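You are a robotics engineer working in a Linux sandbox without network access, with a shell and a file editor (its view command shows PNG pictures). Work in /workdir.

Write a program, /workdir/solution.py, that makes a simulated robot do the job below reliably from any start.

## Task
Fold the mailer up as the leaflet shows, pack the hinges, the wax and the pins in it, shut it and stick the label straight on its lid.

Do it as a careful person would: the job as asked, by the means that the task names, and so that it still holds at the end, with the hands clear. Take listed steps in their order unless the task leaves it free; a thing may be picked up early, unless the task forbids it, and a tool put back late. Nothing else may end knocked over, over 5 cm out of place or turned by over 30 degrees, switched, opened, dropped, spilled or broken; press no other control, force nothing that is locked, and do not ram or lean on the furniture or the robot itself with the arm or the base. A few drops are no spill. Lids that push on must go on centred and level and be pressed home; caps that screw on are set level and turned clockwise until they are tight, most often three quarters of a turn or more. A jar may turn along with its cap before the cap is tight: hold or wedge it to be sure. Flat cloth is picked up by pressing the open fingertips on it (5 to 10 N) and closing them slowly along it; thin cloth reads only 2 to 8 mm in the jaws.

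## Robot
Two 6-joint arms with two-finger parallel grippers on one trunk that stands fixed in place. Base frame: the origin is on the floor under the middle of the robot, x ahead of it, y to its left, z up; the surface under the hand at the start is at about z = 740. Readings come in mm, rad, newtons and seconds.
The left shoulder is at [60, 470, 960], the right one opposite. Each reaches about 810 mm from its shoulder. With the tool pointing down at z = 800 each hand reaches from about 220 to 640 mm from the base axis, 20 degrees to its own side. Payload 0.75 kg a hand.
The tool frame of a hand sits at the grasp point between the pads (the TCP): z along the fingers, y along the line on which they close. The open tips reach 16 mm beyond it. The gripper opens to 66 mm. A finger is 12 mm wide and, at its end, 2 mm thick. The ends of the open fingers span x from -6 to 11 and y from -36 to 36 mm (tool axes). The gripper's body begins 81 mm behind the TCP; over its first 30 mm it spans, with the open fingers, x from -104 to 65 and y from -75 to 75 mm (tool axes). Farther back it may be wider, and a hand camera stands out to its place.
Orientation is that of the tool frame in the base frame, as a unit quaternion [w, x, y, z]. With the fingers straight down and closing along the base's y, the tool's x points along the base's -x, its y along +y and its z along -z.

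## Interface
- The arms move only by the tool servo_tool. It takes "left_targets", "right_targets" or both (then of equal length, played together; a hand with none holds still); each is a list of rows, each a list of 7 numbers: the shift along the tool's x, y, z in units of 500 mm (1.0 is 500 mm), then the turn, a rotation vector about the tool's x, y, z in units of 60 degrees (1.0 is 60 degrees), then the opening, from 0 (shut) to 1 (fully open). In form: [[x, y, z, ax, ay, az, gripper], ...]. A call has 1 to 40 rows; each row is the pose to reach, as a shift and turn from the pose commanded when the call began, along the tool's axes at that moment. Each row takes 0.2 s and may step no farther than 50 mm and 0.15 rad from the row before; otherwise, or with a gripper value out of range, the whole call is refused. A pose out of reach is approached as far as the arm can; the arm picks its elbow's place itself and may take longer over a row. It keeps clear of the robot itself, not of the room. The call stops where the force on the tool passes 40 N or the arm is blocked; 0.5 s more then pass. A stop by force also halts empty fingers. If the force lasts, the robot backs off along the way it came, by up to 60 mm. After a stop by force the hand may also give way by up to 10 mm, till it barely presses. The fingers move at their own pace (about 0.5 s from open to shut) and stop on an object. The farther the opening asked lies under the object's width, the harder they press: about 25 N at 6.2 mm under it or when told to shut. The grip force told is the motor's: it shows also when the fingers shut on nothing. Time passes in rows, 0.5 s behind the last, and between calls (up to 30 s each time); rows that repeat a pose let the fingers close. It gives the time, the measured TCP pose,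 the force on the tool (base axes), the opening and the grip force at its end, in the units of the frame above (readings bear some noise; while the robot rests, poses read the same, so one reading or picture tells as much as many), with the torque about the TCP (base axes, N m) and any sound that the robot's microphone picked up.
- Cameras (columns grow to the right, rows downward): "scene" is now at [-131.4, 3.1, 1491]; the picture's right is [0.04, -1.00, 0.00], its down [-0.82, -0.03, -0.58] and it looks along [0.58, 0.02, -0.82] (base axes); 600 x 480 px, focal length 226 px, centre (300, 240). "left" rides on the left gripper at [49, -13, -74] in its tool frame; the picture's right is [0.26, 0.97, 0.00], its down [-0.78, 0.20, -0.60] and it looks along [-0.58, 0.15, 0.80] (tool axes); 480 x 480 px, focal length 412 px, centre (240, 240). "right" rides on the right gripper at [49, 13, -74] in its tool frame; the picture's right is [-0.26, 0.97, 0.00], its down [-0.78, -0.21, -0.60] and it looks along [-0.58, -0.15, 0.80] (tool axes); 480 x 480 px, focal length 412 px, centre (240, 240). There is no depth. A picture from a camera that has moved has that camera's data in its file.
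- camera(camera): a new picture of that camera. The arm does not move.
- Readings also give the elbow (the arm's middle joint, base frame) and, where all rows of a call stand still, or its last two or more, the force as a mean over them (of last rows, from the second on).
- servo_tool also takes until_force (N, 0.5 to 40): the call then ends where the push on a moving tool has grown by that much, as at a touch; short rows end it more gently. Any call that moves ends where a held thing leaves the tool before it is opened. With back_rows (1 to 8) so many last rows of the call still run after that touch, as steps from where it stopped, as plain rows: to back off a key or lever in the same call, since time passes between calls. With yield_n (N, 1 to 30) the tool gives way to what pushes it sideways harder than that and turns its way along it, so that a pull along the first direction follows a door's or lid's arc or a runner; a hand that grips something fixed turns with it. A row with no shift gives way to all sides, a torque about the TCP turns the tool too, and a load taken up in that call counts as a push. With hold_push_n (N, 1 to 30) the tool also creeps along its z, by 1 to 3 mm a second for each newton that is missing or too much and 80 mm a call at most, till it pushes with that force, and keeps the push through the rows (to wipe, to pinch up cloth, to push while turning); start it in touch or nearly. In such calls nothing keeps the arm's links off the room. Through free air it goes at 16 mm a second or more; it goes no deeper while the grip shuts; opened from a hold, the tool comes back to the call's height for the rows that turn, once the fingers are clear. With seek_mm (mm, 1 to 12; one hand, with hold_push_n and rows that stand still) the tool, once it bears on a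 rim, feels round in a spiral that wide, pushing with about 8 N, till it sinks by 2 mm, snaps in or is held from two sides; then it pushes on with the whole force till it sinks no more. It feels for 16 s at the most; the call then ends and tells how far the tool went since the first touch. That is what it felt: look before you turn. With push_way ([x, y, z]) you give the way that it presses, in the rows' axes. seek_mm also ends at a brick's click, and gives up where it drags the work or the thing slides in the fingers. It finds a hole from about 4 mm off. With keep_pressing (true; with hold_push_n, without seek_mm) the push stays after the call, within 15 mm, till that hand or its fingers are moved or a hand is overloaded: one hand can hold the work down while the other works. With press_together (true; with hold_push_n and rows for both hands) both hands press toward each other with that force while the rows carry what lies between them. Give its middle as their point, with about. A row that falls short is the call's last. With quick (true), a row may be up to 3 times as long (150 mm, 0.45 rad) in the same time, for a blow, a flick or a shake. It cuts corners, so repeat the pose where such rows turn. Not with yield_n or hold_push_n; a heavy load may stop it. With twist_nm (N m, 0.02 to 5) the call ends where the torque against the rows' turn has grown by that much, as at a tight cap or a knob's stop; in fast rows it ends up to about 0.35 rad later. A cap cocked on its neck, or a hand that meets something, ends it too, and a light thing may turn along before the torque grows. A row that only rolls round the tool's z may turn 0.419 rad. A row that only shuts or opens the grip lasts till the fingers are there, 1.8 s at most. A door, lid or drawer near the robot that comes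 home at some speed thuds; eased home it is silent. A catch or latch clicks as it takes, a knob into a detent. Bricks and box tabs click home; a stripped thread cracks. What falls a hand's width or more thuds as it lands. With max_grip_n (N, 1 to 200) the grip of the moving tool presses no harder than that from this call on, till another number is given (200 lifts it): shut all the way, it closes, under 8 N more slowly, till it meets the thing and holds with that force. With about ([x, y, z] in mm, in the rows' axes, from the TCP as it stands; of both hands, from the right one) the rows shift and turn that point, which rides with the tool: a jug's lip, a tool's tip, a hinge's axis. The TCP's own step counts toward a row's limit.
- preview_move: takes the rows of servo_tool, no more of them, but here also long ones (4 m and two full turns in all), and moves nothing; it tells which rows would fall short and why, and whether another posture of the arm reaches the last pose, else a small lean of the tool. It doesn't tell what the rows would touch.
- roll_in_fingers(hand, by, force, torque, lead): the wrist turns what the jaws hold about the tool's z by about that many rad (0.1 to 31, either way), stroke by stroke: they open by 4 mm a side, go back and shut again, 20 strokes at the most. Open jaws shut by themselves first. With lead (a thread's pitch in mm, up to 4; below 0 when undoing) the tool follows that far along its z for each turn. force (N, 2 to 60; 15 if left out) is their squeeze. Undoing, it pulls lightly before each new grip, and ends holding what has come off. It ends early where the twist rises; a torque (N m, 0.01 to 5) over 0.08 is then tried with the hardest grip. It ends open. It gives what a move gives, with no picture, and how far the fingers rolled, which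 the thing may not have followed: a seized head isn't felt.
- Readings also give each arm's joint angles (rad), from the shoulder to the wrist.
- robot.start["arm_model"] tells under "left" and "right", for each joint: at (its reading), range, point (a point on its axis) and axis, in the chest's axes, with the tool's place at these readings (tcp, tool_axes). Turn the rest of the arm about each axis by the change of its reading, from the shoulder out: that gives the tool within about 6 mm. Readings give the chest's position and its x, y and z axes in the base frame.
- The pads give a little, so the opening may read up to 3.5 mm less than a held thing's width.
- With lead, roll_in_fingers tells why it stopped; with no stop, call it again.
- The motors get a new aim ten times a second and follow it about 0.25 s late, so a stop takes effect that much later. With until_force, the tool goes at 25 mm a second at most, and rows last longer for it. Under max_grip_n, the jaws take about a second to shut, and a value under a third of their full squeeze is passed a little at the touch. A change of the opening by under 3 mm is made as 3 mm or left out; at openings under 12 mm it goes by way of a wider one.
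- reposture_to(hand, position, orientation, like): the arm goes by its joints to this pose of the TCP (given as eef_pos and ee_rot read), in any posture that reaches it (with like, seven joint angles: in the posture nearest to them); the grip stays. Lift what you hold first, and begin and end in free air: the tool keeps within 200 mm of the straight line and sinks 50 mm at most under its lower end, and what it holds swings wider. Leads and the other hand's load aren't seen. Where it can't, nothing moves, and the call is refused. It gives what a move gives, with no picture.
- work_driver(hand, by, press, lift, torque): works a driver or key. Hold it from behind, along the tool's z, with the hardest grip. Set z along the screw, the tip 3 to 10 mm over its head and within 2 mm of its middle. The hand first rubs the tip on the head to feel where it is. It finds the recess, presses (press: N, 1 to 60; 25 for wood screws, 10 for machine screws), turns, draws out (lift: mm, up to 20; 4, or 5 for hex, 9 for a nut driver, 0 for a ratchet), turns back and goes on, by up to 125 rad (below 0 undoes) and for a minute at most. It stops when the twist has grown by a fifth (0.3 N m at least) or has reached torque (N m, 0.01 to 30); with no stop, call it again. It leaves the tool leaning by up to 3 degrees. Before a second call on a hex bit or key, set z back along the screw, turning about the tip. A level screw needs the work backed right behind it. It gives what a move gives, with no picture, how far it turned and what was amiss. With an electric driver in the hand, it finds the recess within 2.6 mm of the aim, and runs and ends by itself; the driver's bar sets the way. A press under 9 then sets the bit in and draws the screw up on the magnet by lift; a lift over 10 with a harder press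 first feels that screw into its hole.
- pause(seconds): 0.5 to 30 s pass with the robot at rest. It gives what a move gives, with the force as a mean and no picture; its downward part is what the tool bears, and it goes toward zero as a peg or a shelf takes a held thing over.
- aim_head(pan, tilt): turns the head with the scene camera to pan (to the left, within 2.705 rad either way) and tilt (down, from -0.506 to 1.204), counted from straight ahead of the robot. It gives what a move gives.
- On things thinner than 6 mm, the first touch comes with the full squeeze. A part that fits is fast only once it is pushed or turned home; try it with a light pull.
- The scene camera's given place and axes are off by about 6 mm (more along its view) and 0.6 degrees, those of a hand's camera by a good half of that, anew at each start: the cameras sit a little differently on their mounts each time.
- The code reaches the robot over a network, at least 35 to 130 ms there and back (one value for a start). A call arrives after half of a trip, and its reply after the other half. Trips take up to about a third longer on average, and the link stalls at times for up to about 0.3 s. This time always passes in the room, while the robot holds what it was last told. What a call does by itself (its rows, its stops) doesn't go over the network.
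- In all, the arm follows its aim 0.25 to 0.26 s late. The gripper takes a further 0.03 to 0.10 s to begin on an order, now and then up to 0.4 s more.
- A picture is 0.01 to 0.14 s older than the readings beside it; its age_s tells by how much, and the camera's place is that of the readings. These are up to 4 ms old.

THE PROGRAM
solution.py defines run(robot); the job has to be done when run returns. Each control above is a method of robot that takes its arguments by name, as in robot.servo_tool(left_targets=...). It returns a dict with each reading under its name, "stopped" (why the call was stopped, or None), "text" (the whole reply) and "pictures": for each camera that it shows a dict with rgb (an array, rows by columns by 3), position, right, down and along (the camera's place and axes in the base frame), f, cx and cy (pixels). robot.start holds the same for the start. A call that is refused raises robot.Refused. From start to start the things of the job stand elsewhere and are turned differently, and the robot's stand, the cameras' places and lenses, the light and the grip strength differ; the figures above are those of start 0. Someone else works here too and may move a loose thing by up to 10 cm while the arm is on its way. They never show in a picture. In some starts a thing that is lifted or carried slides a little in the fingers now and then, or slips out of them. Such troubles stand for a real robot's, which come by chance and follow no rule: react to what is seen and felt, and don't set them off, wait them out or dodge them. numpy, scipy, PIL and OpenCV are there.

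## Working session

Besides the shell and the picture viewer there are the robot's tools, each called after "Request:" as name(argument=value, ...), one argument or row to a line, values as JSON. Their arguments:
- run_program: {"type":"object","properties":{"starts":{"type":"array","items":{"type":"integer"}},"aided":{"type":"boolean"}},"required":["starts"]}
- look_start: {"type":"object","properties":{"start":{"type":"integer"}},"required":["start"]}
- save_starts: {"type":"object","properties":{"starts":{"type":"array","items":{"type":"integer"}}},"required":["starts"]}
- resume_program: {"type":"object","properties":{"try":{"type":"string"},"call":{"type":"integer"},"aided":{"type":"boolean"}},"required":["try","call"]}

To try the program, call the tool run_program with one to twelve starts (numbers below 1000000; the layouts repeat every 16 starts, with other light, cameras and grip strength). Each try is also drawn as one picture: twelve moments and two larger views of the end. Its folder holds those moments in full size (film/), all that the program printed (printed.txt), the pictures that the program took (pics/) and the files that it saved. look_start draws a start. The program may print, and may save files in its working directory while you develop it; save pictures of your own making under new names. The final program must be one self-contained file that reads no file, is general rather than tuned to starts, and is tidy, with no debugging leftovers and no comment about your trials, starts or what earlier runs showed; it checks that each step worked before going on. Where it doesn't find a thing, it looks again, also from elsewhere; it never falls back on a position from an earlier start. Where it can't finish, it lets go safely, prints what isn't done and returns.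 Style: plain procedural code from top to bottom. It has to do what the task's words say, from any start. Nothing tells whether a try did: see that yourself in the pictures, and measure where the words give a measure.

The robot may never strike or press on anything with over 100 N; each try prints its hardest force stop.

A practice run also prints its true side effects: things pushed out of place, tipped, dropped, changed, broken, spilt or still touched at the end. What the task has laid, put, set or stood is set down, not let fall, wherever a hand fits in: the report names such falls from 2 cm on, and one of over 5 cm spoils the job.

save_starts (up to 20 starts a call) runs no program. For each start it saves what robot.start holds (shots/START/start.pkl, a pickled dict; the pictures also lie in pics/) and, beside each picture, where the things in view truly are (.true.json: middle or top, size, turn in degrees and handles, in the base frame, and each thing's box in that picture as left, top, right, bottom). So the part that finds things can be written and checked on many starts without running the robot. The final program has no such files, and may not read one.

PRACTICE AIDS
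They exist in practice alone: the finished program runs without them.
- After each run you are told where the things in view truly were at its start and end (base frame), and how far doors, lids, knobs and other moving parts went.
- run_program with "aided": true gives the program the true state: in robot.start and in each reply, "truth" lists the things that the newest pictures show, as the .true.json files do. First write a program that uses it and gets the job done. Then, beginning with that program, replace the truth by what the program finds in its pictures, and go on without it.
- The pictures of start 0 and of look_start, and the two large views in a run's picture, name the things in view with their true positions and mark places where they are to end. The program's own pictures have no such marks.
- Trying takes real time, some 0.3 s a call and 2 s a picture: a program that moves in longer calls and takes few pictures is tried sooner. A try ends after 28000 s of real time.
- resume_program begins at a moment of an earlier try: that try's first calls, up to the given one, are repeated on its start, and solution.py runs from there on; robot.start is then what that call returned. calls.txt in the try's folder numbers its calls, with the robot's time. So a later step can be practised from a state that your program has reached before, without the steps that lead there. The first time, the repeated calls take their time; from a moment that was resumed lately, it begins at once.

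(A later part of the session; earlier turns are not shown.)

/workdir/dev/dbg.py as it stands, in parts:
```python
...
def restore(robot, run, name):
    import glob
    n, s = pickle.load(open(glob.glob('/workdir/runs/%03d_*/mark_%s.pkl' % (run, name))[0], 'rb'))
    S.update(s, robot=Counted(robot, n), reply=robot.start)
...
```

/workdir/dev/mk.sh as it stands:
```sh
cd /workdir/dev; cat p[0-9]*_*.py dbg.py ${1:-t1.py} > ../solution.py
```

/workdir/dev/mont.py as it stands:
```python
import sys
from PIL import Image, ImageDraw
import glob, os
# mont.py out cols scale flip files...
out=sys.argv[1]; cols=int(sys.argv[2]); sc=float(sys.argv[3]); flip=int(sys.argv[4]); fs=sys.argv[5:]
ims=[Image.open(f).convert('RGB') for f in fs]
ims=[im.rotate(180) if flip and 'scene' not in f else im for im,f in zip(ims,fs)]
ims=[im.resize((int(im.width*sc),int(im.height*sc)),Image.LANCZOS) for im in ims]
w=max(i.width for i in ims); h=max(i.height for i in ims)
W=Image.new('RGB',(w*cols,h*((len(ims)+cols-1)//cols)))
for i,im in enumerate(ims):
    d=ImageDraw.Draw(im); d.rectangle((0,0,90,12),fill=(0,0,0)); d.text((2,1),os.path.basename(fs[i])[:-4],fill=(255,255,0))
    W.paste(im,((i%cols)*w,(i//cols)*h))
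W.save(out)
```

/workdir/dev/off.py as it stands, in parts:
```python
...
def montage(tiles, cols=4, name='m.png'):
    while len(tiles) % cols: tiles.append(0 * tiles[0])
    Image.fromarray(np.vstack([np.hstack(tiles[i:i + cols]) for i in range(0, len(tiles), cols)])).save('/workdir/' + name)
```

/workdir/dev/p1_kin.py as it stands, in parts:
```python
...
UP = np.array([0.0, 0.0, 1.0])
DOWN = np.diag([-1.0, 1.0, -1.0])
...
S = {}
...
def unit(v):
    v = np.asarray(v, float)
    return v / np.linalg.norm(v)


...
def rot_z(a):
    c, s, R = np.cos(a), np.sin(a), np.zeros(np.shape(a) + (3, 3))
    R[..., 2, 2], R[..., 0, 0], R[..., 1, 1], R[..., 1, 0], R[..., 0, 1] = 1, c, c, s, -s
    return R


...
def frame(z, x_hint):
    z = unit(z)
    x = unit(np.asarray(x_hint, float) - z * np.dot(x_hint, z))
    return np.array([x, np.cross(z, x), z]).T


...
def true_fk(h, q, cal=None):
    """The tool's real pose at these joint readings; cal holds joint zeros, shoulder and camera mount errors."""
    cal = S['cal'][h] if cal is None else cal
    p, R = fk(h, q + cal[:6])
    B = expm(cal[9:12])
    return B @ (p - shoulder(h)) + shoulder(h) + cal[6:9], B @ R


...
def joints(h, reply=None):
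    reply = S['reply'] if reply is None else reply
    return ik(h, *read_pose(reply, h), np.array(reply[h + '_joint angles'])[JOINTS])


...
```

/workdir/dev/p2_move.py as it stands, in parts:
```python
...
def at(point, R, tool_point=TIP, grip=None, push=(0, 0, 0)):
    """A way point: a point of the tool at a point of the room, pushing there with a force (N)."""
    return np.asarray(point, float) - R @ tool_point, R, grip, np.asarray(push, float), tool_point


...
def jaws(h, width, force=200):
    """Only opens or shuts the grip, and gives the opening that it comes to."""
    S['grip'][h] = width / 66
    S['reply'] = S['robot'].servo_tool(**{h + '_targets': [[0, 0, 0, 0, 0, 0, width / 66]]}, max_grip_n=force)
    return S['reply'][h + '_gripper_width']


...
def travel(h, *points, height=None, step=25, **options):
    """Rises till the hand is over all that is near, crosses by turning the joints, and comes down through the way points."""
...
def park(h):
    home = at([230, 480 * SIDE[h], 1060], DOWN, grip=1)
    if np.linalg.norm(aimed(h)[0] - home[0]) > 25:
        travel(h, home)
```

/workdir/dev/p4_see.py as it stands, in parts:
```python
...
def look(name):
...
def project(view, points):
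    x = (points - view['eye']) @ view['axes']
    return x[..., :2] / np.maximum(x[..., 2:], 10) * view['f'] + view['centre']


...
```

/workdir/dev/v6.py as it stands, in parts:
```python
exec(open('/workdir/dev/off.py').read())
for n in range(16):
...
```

Request:
resume_program(
  try="043_start7",
  call=279,
  aided=true,
)

```text
start 7: the program ran to its end; ended at 811 s after 101 calls; force stops 0; side effects: none; picture: runs/044_start7/film.png
truly, at the start (base frame, mm): mailer middle [365.0, 29.0, 741.0], turned -107.0 degrees; hinges middle [320.0, 397.0, 753.0], turned -41.0 degrees; mailer inside top [369.0, 28.0, 743.0], turned -107.0 degrees; wax middle [482.0, 465.0, 750.0], turned -83.0 degrees; pins middle [619.0, 186.0, 752.0], turned 80.0 degrees; label middle [417.0, -301.0, 815.0], turned -75.0 degrees; mailer left inner wall middle [420.0, 207.0, 741.0], turned to 0.0 degrees (shut 90.0, open 0.0); mailer left wall top middle [411.0, 179.0, 741.0], turned to 0.0 degrees (shut 90.0, open 0.0); mailer left front ear middle [324.0, 166.0, 741.0], turned to -0.0 degrees (shut 90.0, open 0.0); mailer left outer wall middle [402.0, 149.0, 741.0], turned to -0.0 degrees (shut 90.0, open 0.0); mailer right front ear middle [253.0, -61.0, 741.0], turned to -0.0 degrees (shut 90.0, open 0.0); mailer right outer wall middle [327.0, -92.0, 741.0], turned to -0.0 degrees (shut 90.0, open 0.0); mailer front wall middle [287.0, 53.0, 741.0], turned to 0.0 degrees (shut 90.0, open 0.0); mailer right wall top middle [318.0, -121.0, 741.0], turned to 0.0 degrees (shut 90.0, open 0.0); mailer left back ear middle [477.0, 118.0, 741.0], turned to 0.0 degrees (shut 90.0, open 0.0); mailer right inner wall middle [309.0, -150.0, 741.0],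 turned to 0.0 degrees (shut 90.0, open 0.0)
truly, at the end (base frame, mm): mailer middle [371.0, -60.0, 741.0], turned -8.0 degrees; hinges middle [519.0, 587.0, 753.0], turned 0.0 degrees; mailer inside top [371.0, -56.0, 743.0], turned -8.0 degrees; pins middle [400.0, 488.0, 752.0], turned 180.0 degrees; label middle [417.0, -301.0, 815.0], turned -75.0 degrees; mailer lid middle [384.0, 33.0, 841.0], turned to -13.3 degrees (shut 90.0, open 0.0); mailer back wall middle [379.0, 1.0, 768.0], turned to 74.8 degrees (shut 90.0, open 0.0); mailer left lid wing middle [278.0, 48.0, 841.0], turned to -0.0 degrees (shut 90.0, open 0.0); mailer front wall middle [362.0, -118.0, 768.0], turned to 79.5 degrees (shut 90.0, open 0.0); mailer left back ear middle [262.0, 18.0, 767.0], turned to -0.9 degrees (shut 90.0, open 0.0); mailer left front ear middle [245.0, -101.0, 767.0], turned to -0.5 degrees (shut 90.0, open 0.0); mailer left outer wall middle [246.0, -42.0, 742.0], turned to 0.0 degrees (shut 90.0, open 0.0); mailer tuck flap middle [388.0, 59.0, 911.0], turned to 24.6 degrees (shut 90.0, open 0.0); mailer left wall top middle [215.0, -38.0, 742.0], turned to 0.5 degrees (shut 90.0, open 0.0); mailer right lid wing middle [490.0, 18.0, 841.0], turned to 0.1 degrees (shut 90.0, open 0.0); mailer left inner wall middle [186.0, -33.0, 749.0], turned to 15.7 degrees (shut 90.0, open 0.0)
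truly, parts that move: mailer left inner wall turns from 90 (shut) to 0 (open) degrees: 0 at the start, 0 to 15.8 on the way, 15.7 at the end; mailer left wall top turns from 90 (shut) to 0 (open) degrees: 0 at the start, 0 to 0.6 on the way, 0.5 at the end; mailer left front ear turns from 90 (shut) to 0 (open) degrees: -0 at the start, -0.5 to -0 on the way, -0.5 at the end; mailer left outer wall turns from 90 (shut) to 0 (open) degrees: -0 at the start, -0 to 0.1 on the way, 0 at the end; mailer right front ear turns from 90 (shut) to 0 (open) degrees: -0 at the start, -0.5 to -0 on the way, -0.5 at the end; mailer right outer wall turns from 90 (shut) to 0 (open) degrees: -0 at the start, -0 to 0.1 on the way, 0 at the end; mailer front wall turns from 90 (shut) to 0 (open) degrees: 0 at the start, 0 to 134.4 on the way, 79.5 at the end; mailer right wall top turns from 90 (shut) to 0 (open) degrees: 0 at the start, 0 to 1 on the way, 0.8 at the end
 e [-1 -1 -2] F [1 1 2] g 0 24 (367 -67 -14 t0) front:18 back:53 tuck:25 inner-:16 inner+:20
3 l e [ 1 -2  0] F [-5  1  2] g 0 24 (367 -67 -14 t0) front:18 back:53 tuck:25 inner-:16 inner+:20
4 l e [ 1  0 -1] F [-4  2  3] g 0 24 (367 -67 -14 t0) front:18 back:57 tuck:25 inner-:16 inner+:20
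5 l e [4 3 0] F [-4  3  2] g 0 24 (367 -67 -14 t0) front:18 back:70 tuck:25 inner-:16 inner+:20
6 l e [ 2  6 -5] F [-1  2 -4] g 0 24 (367 -67 -14 t0) front:18 back:76 tuck:25 inner-:16 inner+:20
7 l e [ 8 11 -3] F [-6  6  2] g 0 24 (367 -67 -14 t0) front:18 back:92 tuck:25 inner-:16 inner+:20
8 l e [12 13 -2] F [-5  7  4] g 0 24 (367 -67 -14 t0) front:18 back:111 tuck:25 inner-:16 inner+:20
9 l e [13 15  1] F [-10  13   9] g 0 24 (367 -67 -14 t0) front:18 back:120 lid:-9 tuck:25 inner-:16 inner+:20
10 l e [14 14  4] F [-12  15  14] g 0 24 (367 -67 -14 t0) front:18 back:128 lid:-23 tuck:25 inner-:16 inner+:20
end l e [14 12  2] F [ 0 11 13] g 0 23 (367 -67 -14 t0) front:18 back:134 lid:-33 tuck:25 inner-:16 inner+:20
(367 -67 -14 t0) front:18 back:135 lid:-34 tuck:25 inner-:16 inner+:20
(367 -68 -14 t0) front:18 back:76 lid:-13 tuck:25 inner-:16 inner+:20
MARK backdone 338
seen [ 1.8  3.2 -0.2] 112 0.7 0.4
seen [ 2.2  3.  -0. ] 168 0.67 0.46
MARK front 344
0 r e [0 2 2] F [-5 -5  8] g 0 26 (367 -69 -14 t0) front:18 back:76 lid:-13 tuck:25 inner-:16 inner+:20
1 r e [ 3 -5  1] F [ -9 -15  16] g 0 26 (367 -68 -14 t0) front:16 back:76 lid:-13 tuck:25 inner-:16 inner+:20
2 r e [ 2 -5 -3] F [ 5  0 -6] g 0 26 (367 -68 -14 t0) front:23 back:76 lid:-13 tuck:25 inner-:16 inner+:20
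3 r e [ 2 -8 -4] F [-2 -9 -3] g 0 26 (368 -68 -14 t0) front:40 back:76 lid:-13 tuck:25 inner-:16 inner+:20
4 r e [ 3 -5 -1] F [-1 -6 -4] g 0 26 (368 -68 -13 t0) front:63 back:75 lid:-13 tuck:25 inner-:16 inner+:20
5 r e [ 3 -6 -3] F [-3 -8  2] g 0 26 (368 -67 -13 t0) front:82 back:75 lid:-13 tuck:25 inner-:16 inner+:20
6 r e [ 4 -6 -1] F [-2 -8  4] g 0 26 (368 -67 -13 t0) front:109 back:75 lid:-13 tuck:25 inner-:16 inner+:20
7 r e [ 5 -5  2] F [ -5 -15  13] g 0 26 (368 -67 -13 t0) front:124 back:75 lid:-13 tuck:25 inner-:16 inner+:20
8 r e [ 7 -4  9] F [ -7 -19  22] g 0 26 (370 -63 -10 t0) front:128 back:75 lid:-13 tuck:25 inner-:16 inner+:20
end r e [8 3 7] F [  0 -16  28] g 0 26 (371 -61 -8 t0) front:134 back:75 lid:-13 tuck:25 inner-:16 inner+:20
(371 -61 -8 t0) front:134 back:75 lid:-13 tuck:25 inner-:16 inner+:20
(371 -60 -8 t0) front:80 back:75 lid:-13 tuck:25 inner-:16 inner+:20
MARK frontdone 380
```

```bash
head -32 /workdir/runs/044*/printed.txt
```

```text
left [0.3]
0 l e [-1 -2  0] F [-4  1  3] g 0 24 (367 -67 -14 t0) front:18 tuck:24 inner-:16 inner+:20
1 l e [ 0  1 -1] F [-5  1  2] g 0 24 (367 -67 -14 t0) front:18 tuck:24 inner-:16 inner+:20
2 l e [ 0  0 -2] F [ 7  1 -4] g 0 24 (367 -67 -14 t0) front:18 back:6 lid:5 tuck:25 inner-:16 inner+:20
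3 l e [ 0  3 -2] F [-1  1 -5] g 0 25 (367 -67 -14 t0) front:18 back:12 lid:10 tuck:28 inner-:16 inner+:20
4 l e [ 1  3 -1] F [ 1  0 -4] g 0 24 (367 -67 -14 t0) front:18 back:26 lid:14 tuck:33 inner-:16 inner+:20
5 l e [ 3  6 -3] F [-1  1 -3] g 0 24 (367 -67 -14 t0) front:18 back:48 lid:14 tuck:32 inner-:16 inner+:20
6 l e [ 4  5 -1] F [-6  4  1] g 0 24 (367 -67 -14 t0) front:18 back:72 lid:12 tuck:31 inner-:16 inner+:20
7 l e [ 3  3 -2] F [-7  4  0] g 0 24 (367 -67 -14 t0) front:18 back:96 lid:10 tuck:29 inner-:16 inner+:20
end l e [ 2  0 -1] F [ 9 -4  0] g 0 24 (367 -67 -14 t0) front:18 back:98 lid:9 tuck:28 inner-:16 inner+:20
(367 -67 -14 t0) front:18 back:98 lid:9 tuck:28 inner-:16 inner+:20
0 l e [ 0  0 -3] F [ 7 -3 -1] g 0 25 (367 -67 -14 t0) front:18 back:78 lid:4 tuck:26 inner-:16 inner+:20
1 l e [-1  0 -1] F [ 7 -1 -2] g 0 24 (367 -67 -14 t0) front:18 back:53 tuck:25 inner-:16 inner+:20
2 l e [-1 -1 -2] F [1 1 2] g 0 24 (367 -67 -14 t0) front:18 back:53 tuck:25 inner-:16 inner+:20
3 l e [ 1 -2  0] F [-5  1  2] g 0 24 (367 -67 -14 t0) front:18 back:53 tuck:25 inner-:16 inner+:20
4 l e [ 1  0 -1] F [-4  2  3] g 0 24 (367 -67 -14 t0) front:18 back:57 tuck:25 inner-:16 inner+:20
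5 l e [4 3 0] F [-4  3  2] g 0 24 (367 -67 -14 t0) front:18 back:70 tuck:25 inner-:16 inner+:20
6 l e [ 2  6 -5] F [-1  2 -4] g 0 24 (367 -67 -14 t0) front:18 back:76 tuck:25 inner-:16 inner+:20
7 l e [ 8 11 -3] F [-6  6  2] g 0 24 (367 -67 -14 t0) front:18 back:92 tuck:25 inner-:16 inner+:20
8 l e [12 13 -2] F [-5  7  4] g 0 24 (367 -67 -14 t0) front:18 back:111 tuck:25 inner-:16 inner+:20
9 l e [13 15  1] F [-10  13   9] g 0 24 (367 -67 -14 t0) front:18 back:120 lid:-9 tuck:25 inner-:16 inner+:20
10 l e [14 14  4] F [-12  15  14] g 0 24 (367 -67 -14 t0) front:18 back:128 lid:-23 tuck:25 inner-:16 inner+:20
end l e [14 12  2] F [ 0 11 13] g 0 23 (367 -67 -14 t0) front:18 back:134 lid:-33 tuck:25 inner-:16 inner+:20
(367 -67 -14 t0) front:18 back:135 lid:-34 tuck:25 inner-:16 inner+:20
(367 -68 -14 t0) front:18 back:76 lid:-13 tuck:25 inner-:16 inner+:20
MARK backdone 338
seen [ 1.8  3.2 -0.2] 112 0.7 0.4
seen [ 2.2  3.  -0. ] 168 0.67 0.46
MARK front 344
0 r e [0 2 2] F [-5 -5  8] g 0 26 (367 -69 -14 t0) front:18 back:76 lid:-13 tuck:25 inner-:16 inner+:20
1 r e [ 3 -5  1] F [ -9 -15  16] g 0 26 (367 -68 -14 t0) front:16 back:76 lid:-13 tuck:25 inner-:16 inner+:20
2 r e [ 2 -5 -3] F [ 5  0 -6] g 0 26 (367 -68 -14 t0) front:23 back:76 lid:-13 tuck:25 inner-:16 inner+:20
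```

```bash
cd /workdir; ls runs/044_start7/film; ls runs/044_start7/pics | grep png | tail -8; python3 dev/mont.py m.png 3 1 0 $(ls runs/044_start7/film/*.png | sed -n '5,12p'); python3 - <<'E'
from PIL import Image
import glob
fs=sorted(glob.glob('/workdir/runs/044_start7/pics/*scene.png'))
pick=[fs[19],fs[20],fs[-3],fs[-2]]
W=Image.new('RGB',(1440,1040))
for i,f in enumerate(pick):
    W.paste(Image.open(f).crop((230,170,410,300)).resize((720,520),Image.LANCZOS),((i%2)*720,(i//2)*520))
W.save('/workdir/m.png'); print(pick)
E
```

```text
00_472s.png
01_585s.png
02_662s.png
03_669s.png
04_684s.png
05_695s.png
06_700s.png
07_705s.png
08_779s.png
09_784s.png
10_788s.png
11_811s.png
411_scene.png
413_scene.png
415_scene.png
417_scene.png
419_scene.png
421_scene.png
425_scene.png
429_scene.png
['/workdir/runs/044_start7/pics/377_scene.png', '/workdir/runs/044_start7/pics/381_scene.png', '/workdir/runs/044_start7/pics/421_scene.png', '/workdir/runs/044_start7/pics/425_scene.png']
```

View /workdir/m.png

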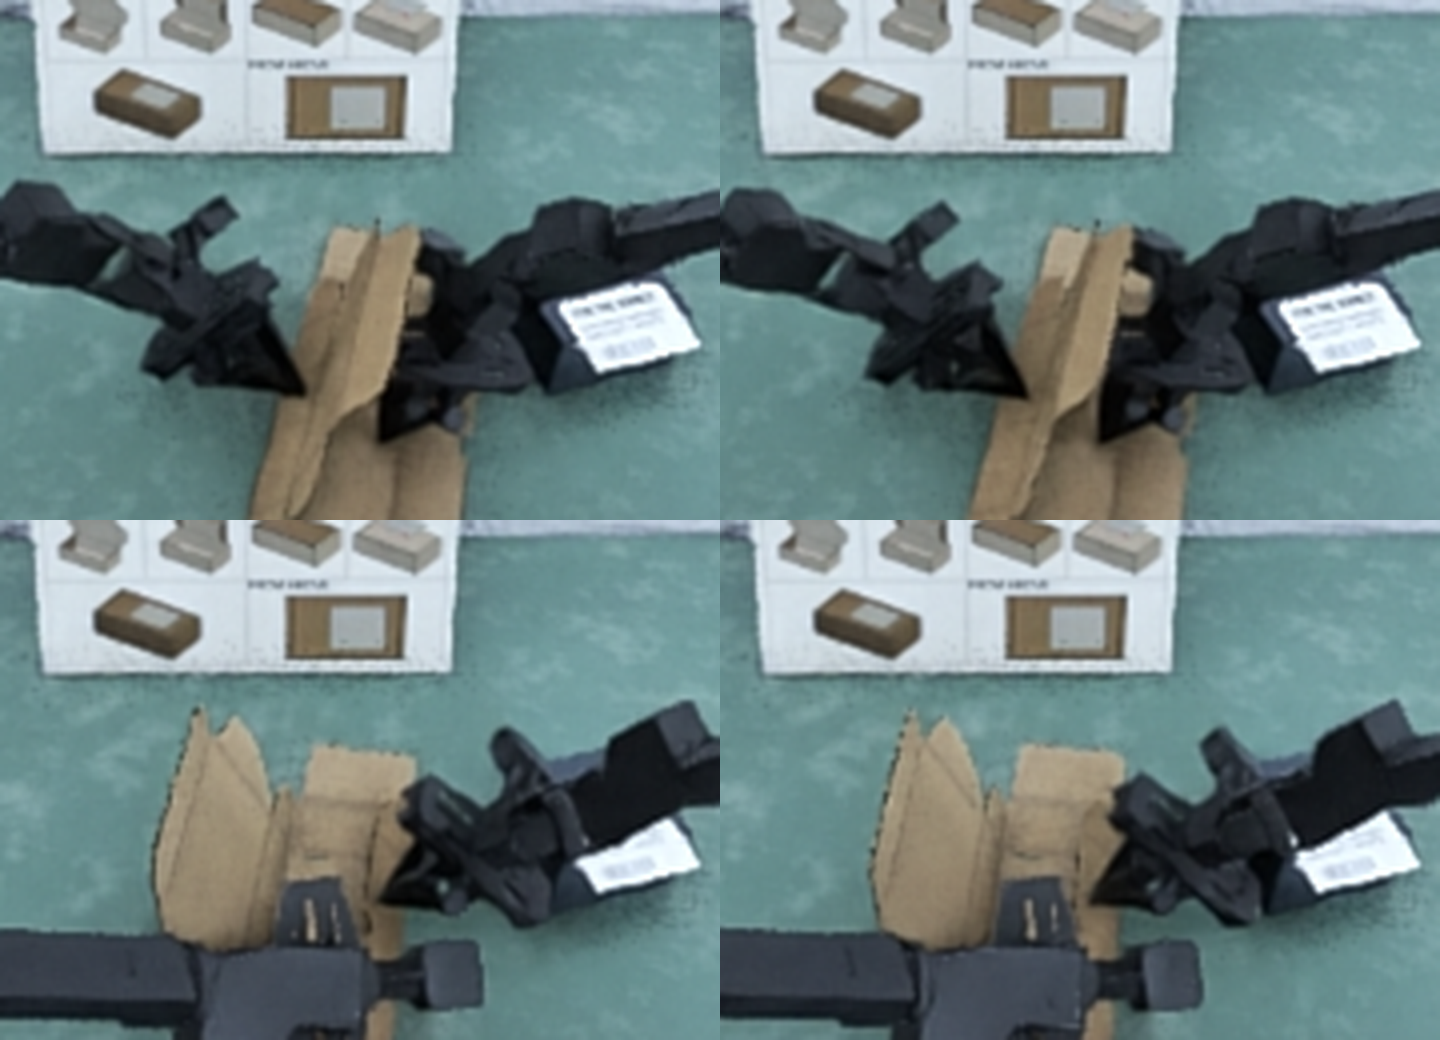

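```bash
cd /workdir/dev; cat > t1.py <<'E'
def run(robot):
    restore(robot, 44, 'frontdone')
    park('left'); park('right')
    out = []
    offset, axes = S['mount']['left']
    target = np.array([430., -20, 1080])
    along = unit([0.35, -1, 0.0])
    C = frame(along, np.cross(-UP, along)); R = C @ axes.T
    for k, (yaw, grip) in enumerate(((0, 1), (0, 0), (90, 0), (90, 1))):
        Rr = rot_z(np.arctan2(along[1], along[0]) + np.radians(yaw) + np.pi / 2) @ DOWN
        travel('right', at(target, Rr, np.array([0, 0, -55.]), grip), height=260); jaws('right', 66 * grip)
        if k == 0:
            travel('left', at(target - 270 * along - R @ offset, R, np.zeros(3), 1), height=260)
        v = look('left')
        out.append((v, true_fk('right', joints('right'))))
    pickle.dump(out, open('hand.pkl', 'wb'))
E
sh mk.sh
```

```text
(no output)
```

Request:
resume_program(
  try="044_start7",
  call=380,
  aided=true,
)

```text
start 7: the program ran to its end; ended at 852 s after 16 calls; force stops 0; side effects: none; picture: runs/045_start7/film.png
truly, at the start (base frame, mm): mailer middle [365.0, 29.0, 741.0], turned -107.0 degrees; hinges middle [320.0, 397.0, 753.0], turned -41.0 degrees; mailer inside top [369.0, 28.0, 743.0], turned -107.0 degrees; wax middle [482.0, 465.0, 750.0], turned -83.0 degrees; pins middle [619.0, 186.0, 752.0], turned 80.0 degrees; label middle [417.0, -301.0, 815.0], turned -75.0 degrees; mailer left inner wall middle [420.0, 207.0, 741.0], turned to 0.0 degrees (shut 90.0, open 0.0); mailer left wall top middle [411.0, 179.0, 741.0], turned to 0.0 degrees (shut 90.0, open 0.0); mailer left front ear middle [324.0, 166.0, 741.0], turned to -0.0 degrees (shut 90.0, open 0.0); mailer left outer wall middle [402.0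, 149.0, 741.0], turned to -0.0 degrees (shut 90.0, open 0.0); mailer right front ear middle [253.0, -61.0, 741.0], turned to -0.0 degrees (shut 90.0, open 0.0); mailer right outer wall middle [327.0, -92.0, 741.0], turned to -0.0 degrees (shut 90.0, open 0.0); mailer front wall middle [287.0, 53.0, 741.0], turned to 0.0 degrees (shut 90.0, open 0.0); mailer right wall top middle [318.0, -121.0, 741.0], turned to 0.0 degrees (shut 90.0, open 0.0); mailer left back ear middle [477.0, 118.0, 741.0], turned to 0.0 degrees (shut 90.0, open 0.0); mailer right inner wall middle [309.0, -150.0, 741.0], turned to 0.0 degrees (shut 90.0, open 0.0)
truly, at the end (base frame, mm): mailer middle [371.0, -60.0, 741.0], turned -8.0 degrees; hinges middle [519.0, 587.0, 753.0], turned 0.0 degrees; mailer inside top [371.0, -56.0, 743.0], turned -8.0 degrees; wax middle [397.0, 573.0, 750.0], turned -1.0 degrees; pins middle [400.0, 488.0, 752.0], turned 180.0 degrees; label middle [417.0, -301.0, 815.0], turned -75.0 degrees; mailer tuck flap middle [388.0, 59.0, 911.0], turned to 24.6 degrees (shut 90.0, open 0.0); mailer lid middle [384.0, 33.0, 841.0], turned to -13.3 degrees (shut 90.0, open 0.0); mailer right lid wing middle [490.0, 18.0, 841.0], turned to 0.1 degrees (shut 90.0, open 0.0); mailer left lid wing middle [278.0, 48.0, 841.0], turned to -0.0 degrees (shut 90.0, open 0.0); mailer back wall middle [379.0, 1.0, 768.0], turned to 74.8 degrees (shut 90.0, open 0.0); mailer front wall middle [362.0, -118.0, 768.0], turned to 79.5 degrees (shut 90.0, open 0.0); mailer right back ear middle [497.0, -16.0, 767.0], turned to -0.9 degrees (shut 90.0, open 0.0); mailer right front ear middle [480.0, -135.0, 767.0], turned to -0.5 degrees (shut 90.0, open 0.0); mailer right outer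 wall middle [495.0, -77.0, 742.0], turned to 0.0 degrees (shut 90.0, open 0.0); mailer left back ear middle [262.0, 18.0, 767.0], turned to -0.9 degrees (shut 90.0, open 0.0)
truly, parts that move: mailer left inner wall turns from 90 (shut) to 0 (open) degrees: 0 at the start, 0 to 15.7 on the way, 15.7 at the end; mailer left wall top turns from 90 (shut) to 0 (open) degrees: 0 at the start, 0 to 0.5 on the way, 0.5 at the end; mailer left front ear turns from 90 (shut) to 0 (open) degrees: -0 at the start, -0.5 to -0 on the way, -0.5 at the end; mailer left outer wall turns from 90 (shut) to 0 (open) degrees: -0 at the start, -0 to 0.1 on the way, 0 at the end; mailer right front ear turns from 90 (shut) to 0 (open) degrees: -0 at the start, -0.5 to -0 on the way, -0.5 at the end; mailer right outer wall turns from 90 (shut) to 0 (open) degrees: -0 at the start, -0 to 0.1 on the way, 0 at the end; mailer front wall turns from 90 (shut) to 0 (open) degrees: 0 at the start, 0 to 134.4 on the way, 79.5 at the end; mailer right wall top turns from 90 (shut) to 0 (open) degrees: 0 at the start, 0 to 0.8 on the way, 0.7 at the end
```

```bash
cd /workdir; cat > dev/v7.py <<'E'
exec(open('/workdir/dev/off.py').read())
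tiles = []
for k, (v, (p, R)) in enumerate(pickle.load(open(glob.glob('/workdir/runs/045*/hand.pkl')[0], 'rb'))):
    n = R.T @ unit(p - v['eye']); axis = 0 if abs(n[1]) > abs(n[0]) else 1
    a, z = np.meshgrid(np.arange(-120, 120, 1 / 3), np.arange(-170, 30, 1 / 3))
    P = np.zeros(a.shape + (3,)); P[..., axis] = a; P[..., 2] = z
    px = project(v, p + P @ R.T).astype(np.float32)
    im = cv2.remap(v['rgb'], px[..., 0], px[..., 1], cv2.INTER_LINEAR); im = (255 * (np.clip(im, 0, 255) / 255) ** 0.55).astype(np.uint8)
    for t in range(-120, 120, 20): im[:, (t + 120) * 3] = (255, 0, 0) if t else (0, 0, 255); cv2.putText(im, 'xy'[axis] + str(t), ((t + 120) * 3 + 2, 12), 0, 0.4, (255, 255, 0))
    for t in range(-160, 30, 20): im[(t + 170) * 3] = (255, 0, 0) if t else (0, 0, 255); cv2.putText(im, str(t), (2, (t + 170) * 3 - 2), 0, 0.4, (255, 255, 0))
    tiles.append(im)
montage(tiles, 2)
E
python3 dev/v7.py
```

```text
(no output)
```

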